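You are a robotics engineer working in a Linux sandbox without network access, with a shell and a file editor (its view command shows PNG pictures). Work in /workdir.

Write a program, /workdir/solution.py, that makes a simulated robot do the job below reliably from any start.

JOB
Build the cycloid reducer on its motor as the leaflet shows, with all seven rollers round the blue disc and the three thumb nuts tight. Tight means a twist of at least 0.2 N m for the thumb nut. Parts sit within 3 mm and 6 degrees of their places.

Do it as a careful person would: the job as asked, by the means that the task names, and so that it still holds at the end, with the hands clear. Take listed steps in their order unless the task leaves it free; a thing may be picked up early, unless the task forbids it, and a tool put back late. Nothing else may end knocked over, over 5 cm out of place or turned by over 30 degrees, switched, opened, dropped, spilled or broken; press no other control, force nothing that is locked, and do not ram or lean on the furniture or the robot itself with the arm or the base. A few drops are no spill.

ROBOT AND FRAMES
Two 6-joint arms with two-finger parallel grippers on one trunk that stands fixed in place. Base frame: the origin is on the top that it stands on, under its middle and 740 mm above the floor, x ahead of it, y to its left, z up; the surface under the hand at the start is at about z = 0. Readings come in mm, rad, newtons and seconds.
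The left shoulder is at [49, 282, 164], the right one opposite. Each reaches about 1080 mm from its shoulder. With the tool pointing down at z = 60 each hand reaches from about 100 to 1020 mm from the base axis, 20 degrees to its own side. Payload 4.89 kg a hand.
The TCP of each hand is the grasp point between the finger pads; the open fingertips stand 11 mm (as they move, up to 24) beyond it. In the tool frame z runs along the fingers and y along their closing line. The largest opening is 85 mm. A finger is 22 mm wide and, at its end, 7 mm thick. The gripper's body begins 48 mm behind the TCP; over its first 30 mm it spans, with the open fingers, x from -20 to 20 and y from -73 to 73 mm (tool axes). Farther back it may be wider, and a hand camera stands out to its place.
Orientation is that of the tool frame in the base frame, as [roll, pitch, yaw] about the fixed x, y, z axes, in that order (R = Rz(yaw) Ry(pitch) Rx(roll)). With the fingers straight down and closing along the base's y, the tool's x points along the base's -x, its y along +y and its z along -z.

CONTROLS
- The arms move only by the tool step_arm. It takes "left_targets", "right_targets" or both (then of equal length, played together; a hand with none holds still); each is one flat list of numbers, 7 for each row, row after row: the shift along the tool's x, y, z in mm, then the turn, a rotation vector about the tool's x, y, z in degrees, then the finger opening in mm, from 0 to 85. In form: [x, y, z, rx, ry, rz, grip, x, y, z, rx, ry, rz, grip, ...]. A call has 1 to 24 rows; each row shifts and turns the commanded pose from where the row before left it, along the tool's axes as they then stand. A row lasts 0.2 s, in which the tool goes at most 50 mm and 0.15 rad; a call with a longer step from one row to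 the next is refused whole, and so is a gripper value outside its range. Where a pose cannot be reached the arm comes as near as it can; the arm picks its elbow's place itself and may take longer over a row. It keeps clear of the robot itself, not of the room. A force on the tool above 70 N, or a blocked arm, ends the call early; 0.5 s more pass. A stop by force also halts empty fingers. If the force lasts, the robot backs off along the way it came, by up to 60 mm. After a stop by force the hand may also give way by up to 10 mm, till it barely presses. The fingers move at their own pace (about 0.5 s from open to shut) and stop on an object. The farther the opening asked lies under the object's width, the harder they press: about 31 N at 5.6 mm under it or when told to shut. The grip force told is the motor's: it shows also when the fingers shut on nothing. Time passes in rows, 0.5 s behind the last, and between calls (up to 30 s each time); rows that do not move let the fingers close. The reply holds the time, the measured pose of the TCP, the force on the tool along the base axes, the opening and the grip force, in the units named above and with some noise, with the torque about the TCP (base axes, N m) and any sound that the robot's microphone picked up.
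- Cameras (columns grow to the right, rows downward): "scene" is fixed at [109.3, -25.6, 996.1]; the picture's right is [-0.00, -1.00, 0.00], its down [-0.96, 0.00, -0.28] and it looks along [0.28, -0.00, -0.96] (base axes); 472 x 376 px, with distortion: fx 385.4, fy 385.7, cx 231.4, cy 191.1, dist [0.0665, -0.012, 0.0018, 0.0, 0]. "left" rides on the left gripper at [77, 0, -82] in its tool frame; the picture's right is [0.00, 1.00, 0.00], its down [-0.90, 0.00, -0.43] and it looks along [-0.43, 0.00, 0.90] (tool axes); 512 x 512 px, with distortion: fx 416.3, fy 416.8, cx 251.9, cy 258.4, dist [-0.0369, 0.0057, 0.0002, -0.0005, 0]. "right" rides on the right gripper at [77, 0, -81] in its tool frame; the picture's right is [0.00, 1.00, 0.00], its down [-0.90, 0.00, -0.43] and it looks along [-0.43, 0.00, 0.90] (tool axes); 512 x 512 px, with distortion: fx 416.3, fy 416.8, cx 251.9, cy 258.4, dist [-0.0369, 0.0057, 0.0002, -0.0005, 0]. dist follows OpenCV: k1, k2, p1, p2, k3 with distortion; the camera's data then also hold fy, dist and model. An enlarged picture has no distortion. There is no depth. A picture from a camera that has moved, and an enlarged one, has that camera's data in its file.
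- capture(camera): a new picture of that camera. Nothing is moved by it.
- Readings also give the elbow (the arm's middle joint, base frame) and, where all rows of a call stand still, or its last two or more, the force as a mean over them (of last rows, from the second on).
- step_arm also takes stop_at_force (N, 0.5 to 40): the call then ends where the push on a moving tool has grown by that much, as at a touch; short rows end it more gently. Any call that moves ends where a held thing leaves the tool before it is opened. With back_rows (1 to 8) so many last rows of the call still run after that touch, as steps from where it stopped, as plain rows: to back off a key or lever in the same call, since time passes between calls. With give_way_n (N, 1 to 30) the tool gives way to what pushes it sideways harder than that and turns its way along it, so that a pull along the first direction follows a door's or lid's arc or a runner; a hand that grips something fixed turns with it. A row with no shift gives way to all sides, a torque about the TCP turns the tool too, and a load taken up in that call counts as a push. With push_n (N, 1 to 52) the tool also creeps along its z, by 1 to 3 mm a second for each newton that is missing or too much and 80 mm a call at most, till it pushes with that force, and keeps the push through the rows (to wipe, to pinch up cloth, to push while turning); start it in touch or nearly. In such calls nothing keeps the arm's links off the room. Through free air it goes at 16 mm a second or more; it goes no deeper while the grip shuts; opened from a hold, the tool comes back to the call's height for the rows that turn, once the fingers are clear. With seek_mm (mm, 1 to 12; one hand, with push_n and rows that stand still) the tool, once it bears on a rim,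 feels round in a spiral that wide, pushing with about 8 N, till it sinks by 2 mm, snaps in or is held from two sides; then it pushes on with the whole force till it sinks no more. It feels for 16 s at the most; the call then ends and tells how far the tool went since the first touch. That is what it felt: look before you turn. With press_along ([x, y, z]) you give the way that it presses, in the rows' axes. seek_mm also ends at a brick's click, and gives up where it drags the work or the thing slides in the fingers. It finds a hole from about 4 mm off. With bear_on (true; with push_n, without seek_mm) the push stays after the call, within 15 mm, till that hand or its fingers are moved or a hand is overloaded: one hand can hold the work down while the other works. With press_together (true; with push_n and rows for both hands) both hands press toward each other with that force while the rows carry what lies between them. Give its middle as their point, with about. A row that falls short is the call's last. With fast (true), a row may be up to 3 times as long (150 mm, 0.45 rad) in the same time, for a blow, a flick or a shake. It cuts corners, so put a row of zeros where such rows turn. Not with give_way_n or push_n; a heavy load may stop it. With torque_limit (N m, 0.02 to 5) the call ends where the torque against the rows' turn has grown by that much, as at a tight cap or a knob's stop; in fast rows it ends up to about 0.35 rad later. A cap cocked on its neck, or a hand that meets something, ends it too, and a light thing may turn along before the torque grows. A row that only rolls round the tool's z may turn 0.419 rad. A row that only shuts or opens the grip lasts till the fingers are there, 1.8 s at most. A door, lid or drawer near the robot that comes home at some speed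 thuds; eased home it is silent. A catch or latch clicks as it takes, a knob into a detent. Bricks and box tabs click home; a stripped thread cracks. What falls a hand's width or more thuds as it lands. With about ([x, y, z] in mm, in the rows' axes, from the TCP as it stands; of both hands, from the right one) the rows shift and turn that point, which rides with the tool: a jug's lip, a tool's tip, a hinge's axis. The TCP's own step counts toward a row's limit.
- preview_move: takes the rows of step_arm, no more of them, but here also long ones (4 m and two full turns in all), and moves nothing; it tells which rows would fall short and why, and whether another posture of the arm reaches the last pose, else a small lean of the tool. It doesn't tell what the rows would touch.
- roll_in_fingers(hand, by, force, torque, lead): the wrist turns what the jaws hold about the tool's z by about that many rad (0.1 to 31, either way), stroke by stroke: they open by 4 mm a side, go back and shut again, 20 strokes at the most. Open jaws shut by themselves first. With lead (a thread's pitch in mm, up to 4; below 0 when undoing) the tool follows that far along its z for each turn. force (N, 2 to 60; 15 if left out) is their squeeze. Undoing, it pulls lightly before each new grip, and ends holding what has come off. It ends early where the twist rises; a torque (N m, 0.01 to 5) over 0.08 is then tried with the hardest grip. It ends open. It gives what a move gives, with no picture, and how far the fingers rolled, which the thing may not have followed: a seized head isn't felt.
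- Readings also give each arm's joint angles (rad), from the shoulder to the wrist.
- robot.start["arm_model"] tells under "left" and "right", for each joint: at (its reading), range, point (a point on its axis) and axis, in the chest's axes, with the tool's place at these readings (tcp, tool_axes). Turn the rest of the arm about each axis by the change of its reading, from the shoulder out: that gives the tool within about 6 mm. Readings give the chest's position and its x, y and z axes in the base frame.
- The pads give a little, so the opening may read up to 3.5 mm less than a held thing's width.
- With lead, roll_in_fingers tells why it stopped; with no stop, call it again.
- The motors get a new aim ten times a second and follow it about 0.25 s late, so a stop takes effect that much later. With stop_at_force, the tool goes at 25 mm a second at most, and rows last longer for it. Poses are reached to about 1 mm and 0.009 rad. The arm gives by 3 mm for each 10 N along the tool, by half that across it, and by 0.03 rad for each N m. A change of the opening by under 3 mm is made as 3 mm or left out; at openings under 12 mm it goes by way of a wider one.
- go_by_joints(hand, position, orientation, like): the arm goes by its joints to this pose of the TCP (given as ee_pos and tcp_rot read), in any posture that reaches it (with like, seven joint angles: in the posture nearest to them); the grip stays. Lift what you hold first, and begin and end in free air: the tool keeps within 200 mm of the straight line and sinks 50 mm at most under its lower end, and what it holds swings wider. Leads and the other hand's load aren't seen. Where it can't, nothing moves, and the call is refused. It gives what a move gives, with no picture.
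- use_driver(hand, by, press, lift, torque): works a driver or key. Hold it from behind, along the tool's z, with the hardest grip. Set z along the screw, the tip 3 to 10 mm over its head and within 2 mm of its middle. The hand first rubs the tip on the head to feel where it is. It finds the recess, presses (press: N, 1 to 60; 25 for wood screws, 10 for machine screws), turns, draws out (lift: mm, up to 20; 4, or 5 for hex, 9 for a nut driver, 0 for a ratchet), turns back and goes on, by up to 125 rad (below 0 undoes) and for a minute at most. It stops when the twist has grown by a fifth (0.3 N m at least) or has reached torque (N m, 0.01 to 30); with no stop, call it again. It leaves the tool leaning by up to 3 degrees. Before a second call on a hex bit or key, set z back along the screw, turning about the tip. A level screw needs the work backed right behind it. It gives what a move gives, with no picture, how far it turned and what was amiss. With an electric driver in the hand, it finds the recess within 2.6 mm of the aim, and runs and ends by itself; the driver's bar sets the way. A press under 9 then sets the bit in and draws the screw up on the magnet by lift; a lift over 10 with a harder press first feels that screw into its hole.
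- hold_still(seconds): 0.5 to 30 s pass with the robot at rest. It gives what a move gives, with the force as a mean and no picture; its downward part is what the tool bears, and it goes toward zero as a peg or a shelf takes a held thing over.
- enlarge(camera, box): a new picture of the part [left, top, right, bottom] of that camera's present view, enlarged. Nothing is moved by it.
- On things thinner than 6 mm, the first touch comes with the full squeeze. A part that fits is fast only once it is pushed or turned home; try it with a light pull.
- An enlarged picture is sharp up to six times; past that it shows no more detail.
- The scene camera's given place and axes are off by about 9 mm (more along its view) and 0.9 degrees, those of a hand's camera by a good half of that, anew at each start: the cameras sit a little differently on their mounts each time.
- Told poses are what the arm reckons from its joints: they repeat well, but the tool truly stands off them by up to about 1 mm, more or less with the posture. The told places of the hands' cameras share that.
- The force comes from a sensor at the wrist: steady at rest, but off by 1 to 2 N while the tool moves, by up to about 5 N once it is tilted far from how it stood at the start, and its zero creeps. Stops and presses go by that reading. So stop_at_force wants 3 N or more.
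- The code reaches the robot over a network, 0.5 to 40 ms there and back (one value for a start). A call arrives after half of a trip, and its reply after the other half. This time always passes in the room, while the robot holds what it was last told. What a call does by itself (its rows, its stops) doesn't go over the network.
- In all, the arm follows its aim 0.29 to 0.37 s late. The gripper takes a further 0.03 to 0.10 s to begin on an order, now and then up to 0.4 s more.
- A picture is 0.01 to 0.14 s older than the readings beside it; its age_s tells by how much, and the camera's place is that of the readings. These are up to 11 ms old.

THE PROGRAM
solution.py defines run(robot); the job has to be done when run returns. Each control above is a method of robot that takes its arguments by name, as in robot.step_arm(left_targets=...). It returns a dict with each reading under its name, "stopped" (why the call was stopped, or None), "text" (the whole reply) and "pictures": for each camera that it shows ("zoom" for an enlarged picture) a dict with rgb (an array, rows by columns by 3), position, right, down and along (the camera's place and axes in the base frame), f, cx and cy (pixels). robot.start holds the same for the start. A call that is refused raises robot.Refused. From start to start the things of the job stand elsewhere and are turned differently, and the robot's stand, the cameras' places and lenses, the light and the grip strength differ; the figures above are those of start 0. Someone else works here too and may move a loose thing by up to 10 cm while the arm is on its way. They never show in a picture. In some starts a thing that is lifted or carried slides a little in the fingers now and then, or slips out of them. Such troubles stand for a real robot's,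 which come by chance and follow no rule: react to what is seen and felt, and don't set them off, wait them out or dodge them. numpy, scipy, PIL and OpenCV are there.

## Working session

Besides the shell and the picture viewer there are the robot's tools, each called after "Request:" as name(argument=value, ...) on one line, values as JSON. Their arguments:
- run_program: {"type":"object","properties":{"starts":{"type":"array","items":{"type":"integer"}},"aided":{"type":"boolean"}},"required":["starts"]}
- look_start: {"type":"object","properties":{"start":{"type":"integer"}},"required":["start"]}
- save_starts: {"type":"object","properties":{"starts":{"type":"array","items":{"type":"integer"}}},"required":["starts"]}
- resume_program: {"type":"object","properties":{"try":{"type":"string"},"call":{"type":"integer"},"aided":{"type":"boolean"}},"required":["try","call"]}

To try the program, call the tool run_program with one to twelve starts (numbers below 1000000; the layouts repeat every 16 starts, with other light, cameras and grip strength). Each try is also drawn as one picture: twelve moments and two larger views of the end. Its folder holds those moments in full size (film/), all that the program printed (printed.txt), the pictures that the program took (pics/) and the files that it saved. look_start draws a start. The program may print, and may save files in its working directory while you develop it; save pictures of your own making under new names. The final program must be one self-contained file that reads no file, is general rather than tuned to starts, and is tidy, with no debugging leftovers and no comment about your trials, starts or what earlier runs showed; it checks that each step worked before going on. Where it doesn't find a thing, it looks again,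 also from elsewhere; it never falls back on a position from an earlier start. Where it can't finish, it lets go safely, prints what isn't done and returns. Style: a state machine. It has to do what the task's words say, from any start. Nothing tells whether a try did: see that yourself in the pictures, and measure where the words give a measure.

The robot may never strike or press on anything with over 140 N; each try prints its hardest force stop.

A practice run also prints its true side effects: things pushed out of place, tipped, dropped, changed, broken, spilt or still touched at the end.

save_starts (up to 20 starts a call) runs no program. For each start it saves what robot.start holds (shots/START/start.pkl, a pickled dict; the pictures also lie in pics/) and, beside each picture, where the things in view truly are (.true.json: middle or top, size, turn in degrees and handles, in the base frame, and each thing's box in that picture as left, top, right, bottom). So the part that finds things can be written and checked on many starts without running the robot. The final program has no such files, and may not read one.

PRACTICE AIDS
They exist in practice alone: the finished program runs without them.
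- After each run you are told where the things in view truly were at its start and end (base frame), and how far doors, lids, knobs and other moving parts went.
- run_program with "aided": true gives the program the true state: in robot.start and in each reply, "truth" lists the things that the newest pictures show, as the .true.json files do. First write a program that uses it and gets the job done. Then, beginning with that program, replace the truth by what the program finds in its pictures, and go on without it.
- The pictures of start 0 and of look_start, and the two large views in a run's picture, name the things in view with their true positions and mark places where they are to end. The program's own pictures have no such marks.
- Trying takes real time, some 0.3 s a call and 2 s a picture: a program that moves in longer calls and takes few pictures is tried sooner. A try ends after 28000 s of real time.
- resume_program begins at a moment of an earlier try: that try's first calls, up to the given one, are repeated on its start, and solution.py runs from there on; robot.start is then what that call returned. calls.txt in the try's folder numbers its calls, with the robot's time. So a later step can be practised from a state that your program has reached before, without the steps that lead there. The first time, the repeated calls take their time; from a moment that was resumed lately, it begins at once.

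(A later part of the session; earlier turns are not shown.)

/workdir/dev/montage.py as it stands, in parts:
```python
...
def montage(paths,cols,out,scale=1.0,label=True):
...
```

```bash
cd /workdir && cat dev/vis0.py dev/bundle.py dev/montage.py && python3 -c "
import json
L=json.load(open('dev/layouts.json'))
print(type(L), len(L))
k=list(L)[0] if isinstance(L,dict) else 0
print(json.dumps(L[k])[:2500])
"
```

```text
import numpy as np, cv2, pickle
from scipy.spatial.transform import Rotation as Rot
from scipy import ndimage, optimize
np.set_printoptions(precision=3,suppress=True,linewidth=170)
class Pic:
    def __init__(s,d,corr=np.zeros(6)):
        s.d=d; s.rgb=d['rgb'].astype(np.float32)
        A=np.stack([d['right'],d['down'],d['along']],1); u,_,vt=np.linalg.svd(A); s.R0=u@vt; s.p0=np.array(d['position'],float)
        s.f=np.array([d['f'],d.get('fy',d['f'])]); s.c=np.array([d['cx'],d['cy']]); s.dist=d.get('dist'); s.set(corr)
    def set(s,corr):
        s.R=s.R0@Rot.from_rotvec(np.radians(corr[3:])).as_matrix(); s.p=s.p0+s.R0@corr[:3]; return s
    def project(s,P):
        q=(np.asarray(P,float)-s.p)@s.R; x=q[...,0]/q[...,2]; y=q[...,1]/q[...,2]
        if s.dist is not None:
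            k1,k2,p1,p2,k3=s.dist;r2=x*x+y*y;g=1+k1*r2+k2*r2*r2+k3*r2**3
            x,y=x*g+2*p1*x*y+p2*(r2+2*x*x),y*g+p1*(r2+2*y*y)+2*p2*x*y
        return np.stack([x,y],-1)*s.f+s.c
    def sample(s,P):
        uv=s.project(P).astype(np.float32)
        return cv2.remap(s.rgb,uv[...,0],uv[...,1],cv2.INTER_CUBIC,borderMode=cv2.BORDER_REPLICATE)
    def ortho(s,c,half,res):
        g=np.arange(-half,half+res/2,res); X,Y=np.meshgrid(g,g)
        return s.sample(np.stack([c[0]+X,c[1]+Y,0*X+c[2]],-1)),g
    def plane(s,uv,z):
        d=np.append((np.array(uv)-s.c)/s.f,1)@s.R.T
        return s.p+d*(z-s.p[2])/d[2]
def circle(c,r,n=48):
    a=np.arange(n)*2*np.pi/n; N=np.stack([np.cos(a),np.sin(a),0*a],1); return np.array(c)+r*N,N
def edges(pic,P,N,reach,w):
    s=np.linspace(-reach,reach,41); prof=pic.sample(P[:,None]+s[:,None]*N[:,None])
    if w is None: g=np.linalg.norm(ndimage.gaussian_filter1d(prof,1.5,axis=1,order=1),axis=2)
    else: g=ndimage.gaussian_filter1d(prof@np.array(w,np.float32),1.5,axis=1,order=1)
    k=g[:,1:-1].argmax(1)+1; i=np.arange(len(P)); a,b,c=g[i,k-1],g[i,k],g[i,k+1]
    off=s[k]+(s[1]-s[0])*np.clip((a-c)/(2*(a-2*b+c)-1e-9),-1,1)
    uv=pic.project(P+off[:,None]*N); T=np.cross([0,0,1],N); t=pic.project(P+off[:,None]*N+0.1*T)-uv
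    n=np.stack([t[:,1],-t[:,0]],1); n/=np.linalg.norm(n,axis=1)[:,None]
    return uv,n,b
import sys; sys.path.insert(0,'dev')
from vis0 import *
V=pickle.load(open('runs/005_start0/views.pkl','rb'))
for v in V:
    pass
def holes(h,Rp,r,d=(0,0)):
    L=[circle([h[0]+d[0]+Rp*np.cos(a),h[1]+d[1]+Rp*np.sin(a),h[2]],r,32) for a in np.radians(h[3])+np.arange(7)*2*np.pi/7]
    return np.vstack([l[0] for l in L]),np.vstack([l[1] for l in L])
for kind in ('zoom','full'):
    pics=[Pic(v[kind]) for v in V]
    h=np.array([303,-85,50,9.]);Rp=33.5;r=6.2
    x=np.concatenate([h,[Rp,r],np.zeros(6),np.zeros(6*len(V))])
    for it,reach in enumerate((3,2,1,1)):
        obs=[]
        for k,pic in enumerate(pics):
            pic.set(x[6:12]+x[12+6*k:18+6*k]); d=np.zeros(2)
            if it==0:
                im,g=pic.ortho(x[:3],55,.5); X,Y=np.meshgrid(g,g); T=np.zeros(X.shape,np.float32)
                for a in np.radians(h[3])+np.arange(7)*2*np.pi/7:
                    q=np.hypot(X-33.5*np.cos(a),Y-33.5*np.sin(a)); T+=(q<8.5)*1.-2.*(q<6)
                m=cv2.matchTemplate(im[...,0].copy(),T[24:-24,24:-24],cv2.TM_CCOEFF_NORMED); j,i=np.unravel_index(m.argmax(),m.shape); d=(np.array([i,j])-24)*.5
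            P,N=holes(x[:4],x[4],x[5],d); obs.append(edges(pic,P,N,reach,[1,0,0]))
        def res(x):
            P,N=holes(x[:4],x[4],x[5]); out=[]
            for k,pic in enumerate(pics):
                pic.set(x[6:12]+x[12+6*k:18+6*k]); uv,n,b=obs[k]
                out.append(((pic.project(P)-uv)*n).sum(1)/.3)
            out.append((x[12:].reshape(-1,6)/[.4,.4,.4,.05,.05,.05]).ravel())
            return np.concatenate(out)
        s=optimize.least_squares(res,x,loss='soft_l1',x_scale='jac',max_nfev=15); x=s.x
    print(kind,x[:12],np.median(abs(s.fun))*.3); print(x[12:].reshape(-1,6))
    print(np.sqrt(np.diag(np.linalg.inv(s.jac.T@s.jac)))[:12])
    np.save('dev/x_%s.npy'%kind,x)
import sys,cv2,numpy as np
def montage(paths,cols,out,scale=1.0,label=True):
    ims=[]
    for p in paths:
        im=cv2.imread(p) if isinstance(p,str) else p.copy()
        if scale!=1: im=cv2.resize(im,None,fx=scale,fy=scale,interpolation=cv2.INTER_AREA if scale<1 else cv2.INTER_CUBIC)
        if label and isinstance(p,str): cv2.putText(im,p[-32:],(3,12),0,0.4,(0,255,255),1)
        ims.append(im)
    h=max(i.shape[0] for i in ims);w=max(i.shape[1] for i in ims)
    rows=(len(ims)+cols-1)//cols
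    M=np.zeros((rows*h,cols*w,3),np.uint8)
    for k,i in enumerate(ims): M[k//cols*h:k//cols*h+i.shape[0],k%cols*w:k%cols*w+i.shape[1]]=i
    cv2.imwrite(out,M)
if __name__=='__main__':
    montage(sys.argv[4:],int(sys.argv[1]),sys.argv[2],float(sys.argv[3]))
<class 'dict'> 16
[{"name": "reducer housing", "centre": [301.0, -78.0, 46.0], "size": [126.0, 131.0, 92.0], "yaw": 9.0, "tilt": 0, "foot_top_z": [0.0, 93.0]}, {"name": "eccentric cam", "centre": [92.0, -222.0, 6.0], "size": [15.0, 15.0, 12.0], "yaw": -167.0, "tilt": 0, "foot_top_z": [0.0, 12.0]}, {"name": "cam bearing", "centre": [555.0, -180.0, 6.0], "size": [24.0, 24.0, 12.0], "yaw": 137.0, "tilt": 0, "foot_top_z": [0.0, 12.0]}, {"name": "lobed disc", "centre": [403.0, -321.0, 5.0], "size": [53.0, 58.0, 10.0], "yaw": 45.0, "tilt": 0, "foot_top_z": [0.0, 10.0]}, {"name": "steel roller", "centre": [143.0, 79.0, 15.0], "size": [12.0, 12.0, 30.0], "yaw": 6.0, "tilt": 0, "foot_top_z": [0.0, 30.0]}, {"name": "steel roller", "centre": [438.0, 120.0, 15.0], "size": [12.0, 12.0, 30.0], "yaw": 156.0, "tilt": 0, "foot_top_z": [0.0, 30.0]}, {"name": "steel roller", "centre": [220.0, 309.0, 15.0], "size": [12.0, 12.0, 30.0], "yaw": 96.0, "tilt": 0, "foot_top_z": [0.0, 30.0]}, {"name": "steel roller", "centre": [262.0, 292.0, 15.0], "size": [12.0, 12.0, 30.0], "yaw": 43.0, "tilt": 0, "foot_top_z": [0.0, 30.0]}, {"name": "steel roller", "centre": [400.0, 89.0, 15.0], "size": [12.0, 12.0, 30.0], "yaw": 2.0, "tilt": 0, "foot_top_z": [0.0, 30.0]}, {"name": "steel roller", "centre": [434.0, 86.0, 15.0], "size": [12.0, 12.0, 30.0], "yaw": 95.0, "tilt": 0, "foot_top_z": [0.0, 30.0]}, {"name": "steel roller", "centre": [385.0, 49.0, 15.0], "size": [12.0, 12.0, 30.0], "yaw": -180.0, "tilt": 0, "foot_top_z": [0.0, 30.0]}, {"name": "output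 flange", "centre": [116.0, -118.0, 20.0], "size": [50.0, 50.0, 40.0], "yaw": -6.0, "tilt": 0, "foot_top_z": [0.0, 40.0]}, {"name": "reducer cover", "centre": [392.0, 250.0, 8.0], "size": [126.0, 113.0, 16.0], "yaw": 92.0, "tilt": 0, "foot_top_z": [0.0, 16.0]}, {"name": "output bearing", "centre": [297.0, -319.0, 6.0], "size": [37.0, 37.0, 12.0], "yaw": 86.0, "tilt": 0, "foot_top_z": [0.0, 12.0]}, {"name": "thumb nut", "centre": [186.0, -129.0, 7.0], "size": [26.0, 26.0, 14.0], "yaw": -178.0, "tilt": 0, "foot_top_z": [0.0, 14.0]}, {"name": "thumb nut", "centre": [351.0, -188.0, 7.0], "size": [26.0, 26.0, 14.0], "yaw": -45.0, "tilt": 0, "foot_top_z": [0.0, 14.0]}]
```

View /workdir/start0/pics/000_scene.png

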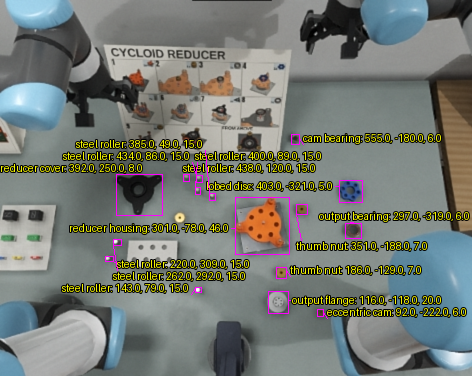

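```bash
cd /workdir && cat solution.py | tail -50; cat dev/t.py; ls runs/004_start0 runs/004_start0/pics | head -80
```

```text
        return [0, 0, 0, 0, 0, 0, self.opening]

    def grip(self, opening):
        self.opening = float(np.clip(opening, 0, 85))
        self.play([self.still()] * 3)

    def enlarge(self, box):
        data = self.robot.enlarge(camera=self.name, box=[int(round(edge)) for edge in box])["pictures"]["zoom"]
        picture = Picture(data, self.correction)
        bias = self.bias + (picture.told @ inverse(CAMERA_MOUNT))[:3, 3] - self.measured[:3, 3]
        self.aim[:3, 3] += bias - self.bias
        self.bias = bias
        return picture

    def look(self, point, radius):
        """An enlarged picture of what lies within the radius of the point."""
        lens = self.robot.start["pictures"][self.name]
        local = apply(inverse(self.measured @ CAMERA_MOUNT @ self.correction), point)
        size = lens["rgb"].shape[0]
        half = np.clip(1.05 * lens["f"] * radius * np.linalg.norm(local) / local[2] ** 2, size / 12, size / 2)
        middle = np.clip(lens["f"] * local[:2] / local[2] + (lens["cx"], lens["cy"]), half, size - half)
        return self.enlarge([*(middle - half), *(middle + half)])


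def view_pose(point, distance, yaw, lean):
    """The tool's pose whose camera sees the point from that far, leaning that much from straight down."""
    return upright(*point, yaw) @ turn(y=-lean) @ DOWN @ turn(z=90) @ shift(z=-distance) @ inverse(CAMERA_MOUNT)
def run(robot):
    H={n:Hand(robot,n) for n in('left','right')}
    for h in H.values(): h.go(shift(z=400-h.aim[2,3])@h.aim)
    park=lambda h: upright(60,h.side*820,430,h.side*80)@DOWN
    for h in H.values(): print(h.go(upright(430,h.side*560,430,0)@DOWN,upright(280,h.side*800,430,h.side*60)@DOWN,park(h)))
    f=open('reach.txt','w')
    for h in H.values():
        h.opening=40
        h.go(upright(280,h.side*800,430,h.side*60)@DOWN,upright(430,h.side*560,430,0)@DOWN,upright(300,h.side*100,250,0)@DOWN)
        pts=((77,-305),(103,-296),(181,-297),(228,-436),(256,-378)) if h.side>0 else ((90,261),(181,297),(77,-305),(228,-436),(256,-378))
        for x,y in pts:
            line=f'{h.name} {x} {y}: '
            for tilt in ((0,-10,-20,-30) if y*h.side<0 else (0,10,-10,30,45,-30)):
                line+=f' {tilt}:'
                for yaw in range(-180,180,30):
                    G=upright(x,y,3,yaw)@turn(y=tilt)@DOWN@shift(z=-24)
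                    line+='#' if h.can_go(shift(z=80)@G@shift(z=-30),G) else '.'
            print(line,file=f)
        for x,y in ((77,-305),(181,-297)):
          G=upright(x,y*h.side,3,-90*h.side)@DOWN@shift(z=-24)
          print(robot.preview_move(**h.targets(h.rows([shift(z=110)@G,G],1000,90)))['text'],file=f)
        h.go(upright(430,h.side*560,430,0)@DOWN,upright(280,h.side*800,430,h.side*60)@DOWN,park(h))
    robot.capture(camera='scene')
import sys; sys.path.insert(0,'dev')
from geo import *
L=lambda n,k:Pic(pickle.load(open('runs/004_start0/%s.pkl'%n,'rb')),k)
p=L('cover_top',np.array([0,0,0,0,0,0.]))
y=fitc([p],[407,250,6],43.5,[1,1,1],name='body',fixz=True,reaches=(3,1,.5)); c=y[:3]
H=[]
for a in (182,62,-58):
    u=np.array([np.cos(np.radians(a)),np.sin(np.radians(a)),0])
    z=fitc([p],c+61*u,3.4,[-1,-1,-1],name=' h',fixz=True,reaches=(2,.8,.3)); d=z[:2]-c[:2]; print('     ',np.hypot(*d),np.degrees(np.arctan2(d[1],d[0]))); H.append(z)
for a in (182,62,-58):
    u=np.array([np.cos(np.radians(a)),np.sin(np.radians(a)),0]); v=np.cross([0,0,1],u)
    s=np.arange(43,63,3.); w=17-(s-41)*.2
    o=[]
    for sg in (1,-1):
        uv,n,b=edges(p,c+s[:,None]*u+sg*w[:,None]*v,np.tile(sg*v,(len(s),1)),2.5,[1,1,1]); o.append([(p.plane(q,6)-c)@v*sg for q in uv])
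    print(np.mean(o,0))
    aa=np.radians(a+np.linspace(-70,70,7)); N=np.stack([np.cos(aa),np.sin(aa),0*aa],1); uv,n,b=edges(p,c+60.7*u+13*N,N,2.5,[1,1,1]); print([round(np.linalg.norm(p.plane(q,6)-c-60.7*u),2) for q in uv])
rs=np.arange(10,30,.1); a=np.linspace(0,2*np.pi,90,endpoint=False)
for z in (0,6,16):
  P=np.array([*c[:2],z])+rs[None,:,None]*np.stack([np.cos(a),np.sin(a),0*a],1)[:,None]
  g=np.median(p.sample(P).mean(2),0); print(z,[(round(float(r),1),int(v)) for r,v in zip(rs[::4],g[::4])])
po=L('cover_obl',np.zeros(6)); 
im=cv2.resize(np.clip(po.rgb*3,0,255).astype(np.uint8)[...,::-1].copy(),None,fx=2,fy=2)
def draw(im,p,c,r,col=(0,255,0)):
    for u in p.project(circle(c,r,60)[0]): cv2.circle(im,tuple(np.round(u*2+.5).astype(int)),1,col,-1)
c=c+[2.0,0,0]
for zz,r in ((0,43.6),(6,43.6),(6,22.5),(16,22.5),(16,19)): draw(im,po,[*c[:2],zz],r)
cv2.imwrite('dev/m1.png',im)
runs/004_start0:
calls.txt
cam_obl.pkl
cam_obl.png
cam_obl_full.pkl
cam_obl_full.png
cam_top.pkl
cam_top.png
cam_top_full.pkl
cam_top_full.png
cbear_obl.pkl
cbear_obl.png
cbear_obl_full.pkl
cbear_obl_full.png
cbear_top.pkl
cbear_top.png
cbear_top_full.pkl
cbear_top_full.png
cover_obl.pkl
cover_obl.png
cover_obl_full.pkl
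cover_obl_full.png
cover_top.pkl
cover_top.png
cover_top_full.pkl
cover_top_full.png
disc_obl.pkl
disc_obl.png
disc_obl_full.pkl
disc_obl_full.png
disc_top.pkl
disc_top.png
disc_top_full.pkl
disc_top_full.png
film
film.png
flange_obl.pkl
flange_obl.png
flange_obl_full.pkl
flange_obl_full.png
flange_top.pkl
flange_top.png
flange_top_full.pkl
flange_top_full.png
hous_obl.pkl
hous_obl.png
hous_obl2.pkl
hous_obl2.png
hous_obl2_full.pkl
hous_obl2_full.png
hous_obl_full.pkl
hous_obl_full.png
hous_top.pkl
hous_top.png
hous_top_full.pkl
hous_top_full.png
nut_obl.pkl
nut_obl.png
nut_obl_full.pkl
nut_obl_full.png
nut_top.pkl
nut_top.png
nut_top_full.pkl
nut_top_full.png
obear_obl.pkl
obear_obl.png
obear_obl_full.pkl
obear_obl_full.png
obear_top.pkl
obear_top.png
obear_top_full.pkl
obear_top_full.png
pics
printed.txt
roller_obl.pkl
roller_obl.png
roller_obl_full.pkl
roller_obl_full.png
roller_top.pkl
roller_top.png
```

```bash
cd /workdir && R=runs/004_start0 && python3 dev/montage.py 5 dev/m1.png 0.6 $R/{cam,cbear,disc,obear,nut}_top.png $R/{cam,cbear,disc,obear,nut}_obl.png $R/{flange,hous,shaft,cover,roller}_top.png $R/{flange,hous,shaft,cover,roller}_obl.png; python3 -c "
import cv2; print(cv2.imread('/workdir/dev/m1.png').shape)"
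```

```text
(1228, 1535, 3)
```

View /workdir/dev/m1.png

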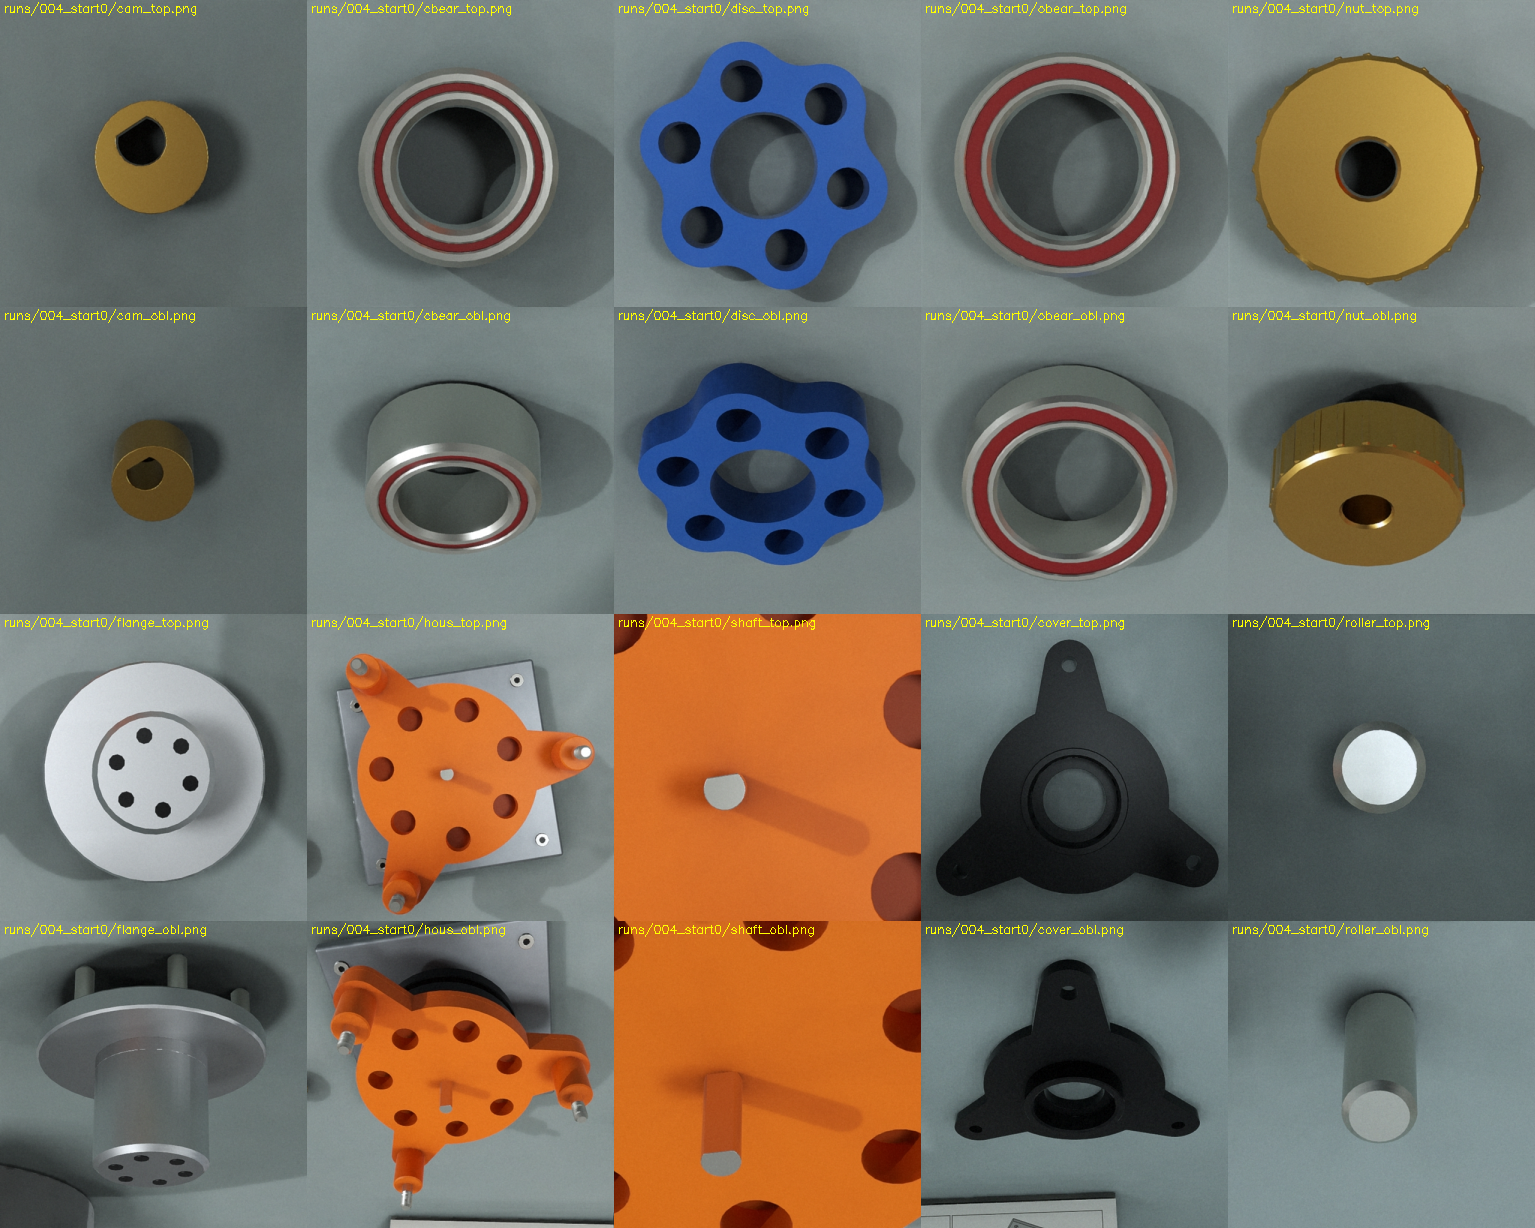

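```bash
cd /workdir && ls runs/002_start0 runs/002_start0/pics runs/003_start0 runs/003_start0/pics | head -70; cat runs/003_start0/calls.txt | head -30
```

```text
runs/002_start0:
calls.txt
film
film.png
pics
printed.txt
solution.py

runs/002_start0/pics:
000_left.json
000_left.png
000_right.json
000_right.png
000_scene.json
000_scene.png
003_zoom.json
003_zoom.png
006_right.json
006_right.png
007_zoom.json
007_zoom.png
008_zoom.json
008_zoom.png
009_zoom.json
009_zoom.png
010_zoom.json
010_zoom.png
011_zoom.json
011_zoom.png
012_zoom.json
012_zoom.png
013_zoom.json
013_zoom.png
014_zoom.json
014_zoom.png
015_zoom.json
015_zoom.png
016_zoom.json
016_zoom.png
017_zoom.json
017_zoom.png

runs/003_start0:
calls.txt
film
film.png
hous_top.pkl
hous_top.png
hous_top_full.pkl
hous_top_full.png
pics
printed.txt
shaft_top.pkl
shaft_top.png
solution.py

runs/003_start0/pics:
000_left.json
000_left.png
000_right.json
000_right.png
000_scene.json
000_scene.png
007_right.json
007_right.png
008_zoom.json
008_zoom.png
009_zoom.json
009_zoom.png
1 1.7 s step_arm
2 3.4 s step_arm
3 4.3 s step_arm
4 6.5 s step_arm
5 7.4 s step_arm
6 7.4 s capture
7 7.4 s enlarge
8 7.4 s enlarge
```

```bash
cd /workdir && python3 dev/montage.py 4 dev/m1.png 0.75 runs/002_start0/pics/0{07,08,09,10,11,12,13,14,15,16,17}_zoom.png runs/002_start0/pics/006_right.png
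```

```text
(no output)
```

View /workdir/dev/m1.png

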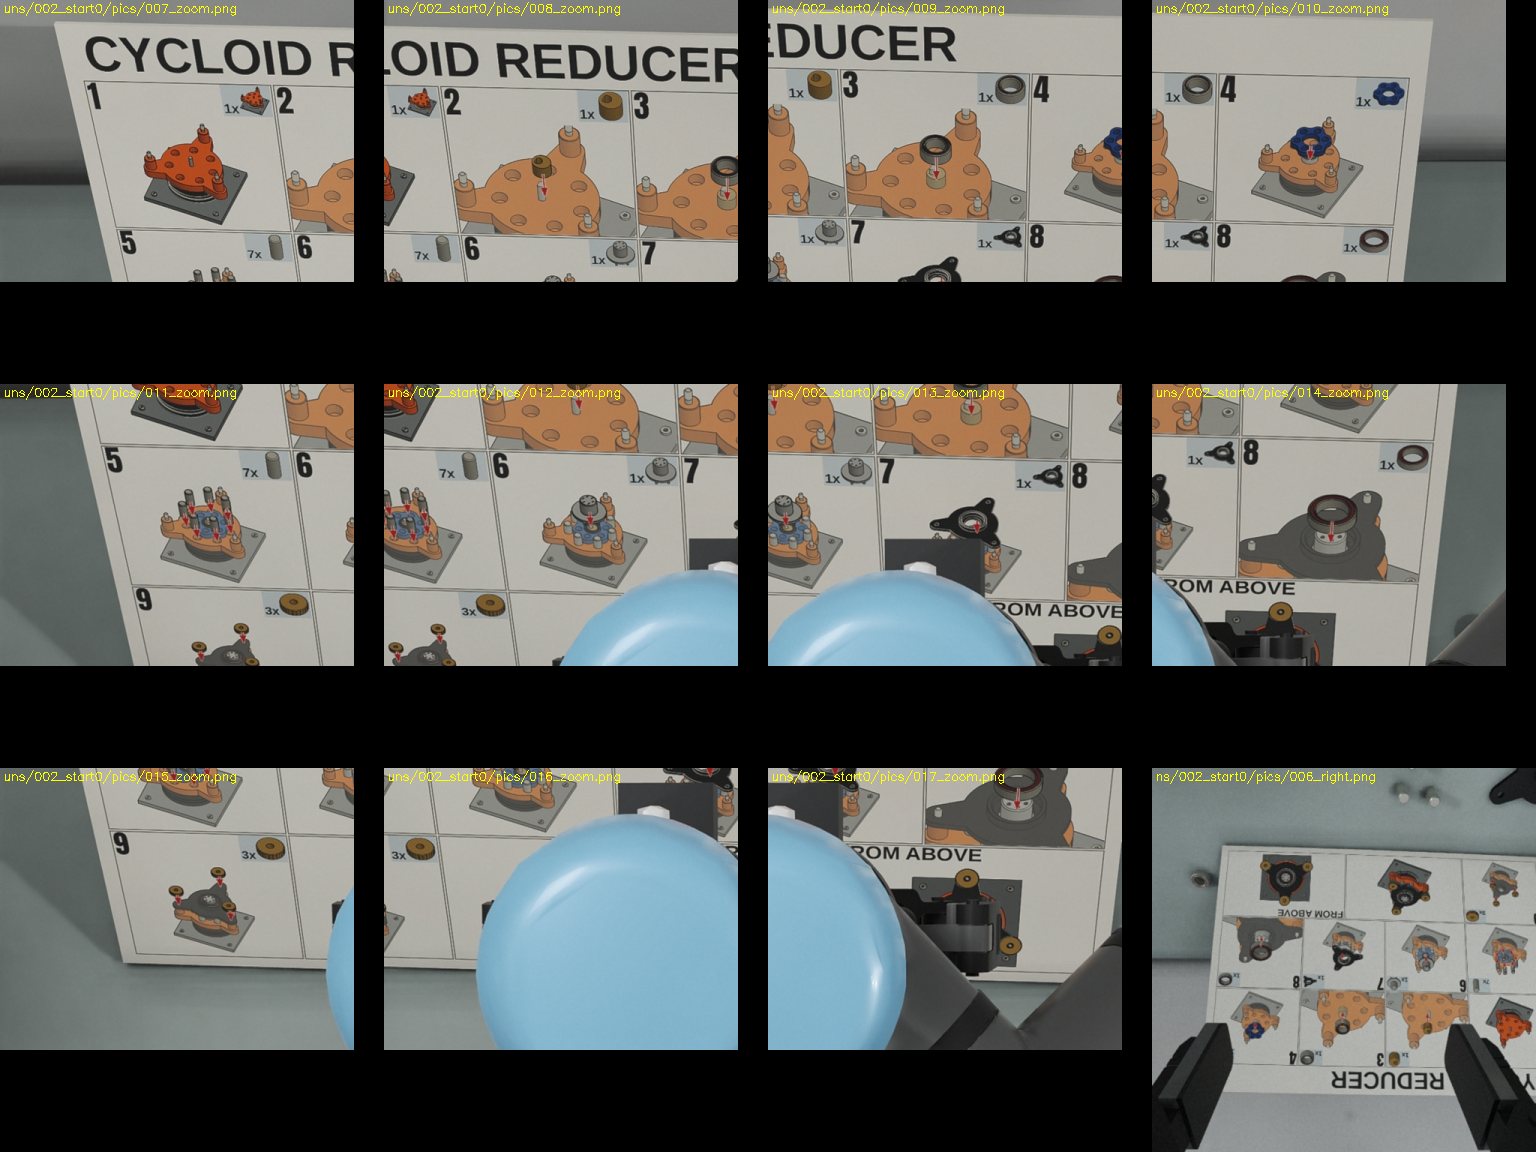

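```bash
cd /workdir && cat > dev/t.py <<'EOF'
import sys,pickle,cv2,numpy as np
sys.path.insert(0,'dev')
from montage import montage
import glob
S=int(sys.argv[1])
V,T=pickle.load(open(glob.glob('runs/00[789]_start%d/survey.pkl'%S)[0],'rb'))
ims=[]
for k in range(0,24,4):
    t=[V[k+i][1]['rgb'][...,::-1] for i in range(4)]
    ims.append(np.vstack([np.hstack(t[:2]),np.hstack(t[2:])]))
montage(ims,3,'dev/m1.png',0.55)
print(V[0][1].keys())
EOF
python3 dev/t.py 5
```

```text
dict_keys(['position', 'right', 'down', 'along', 'f', 'cx', 'cy', 'age_s', 'rgb'])
```

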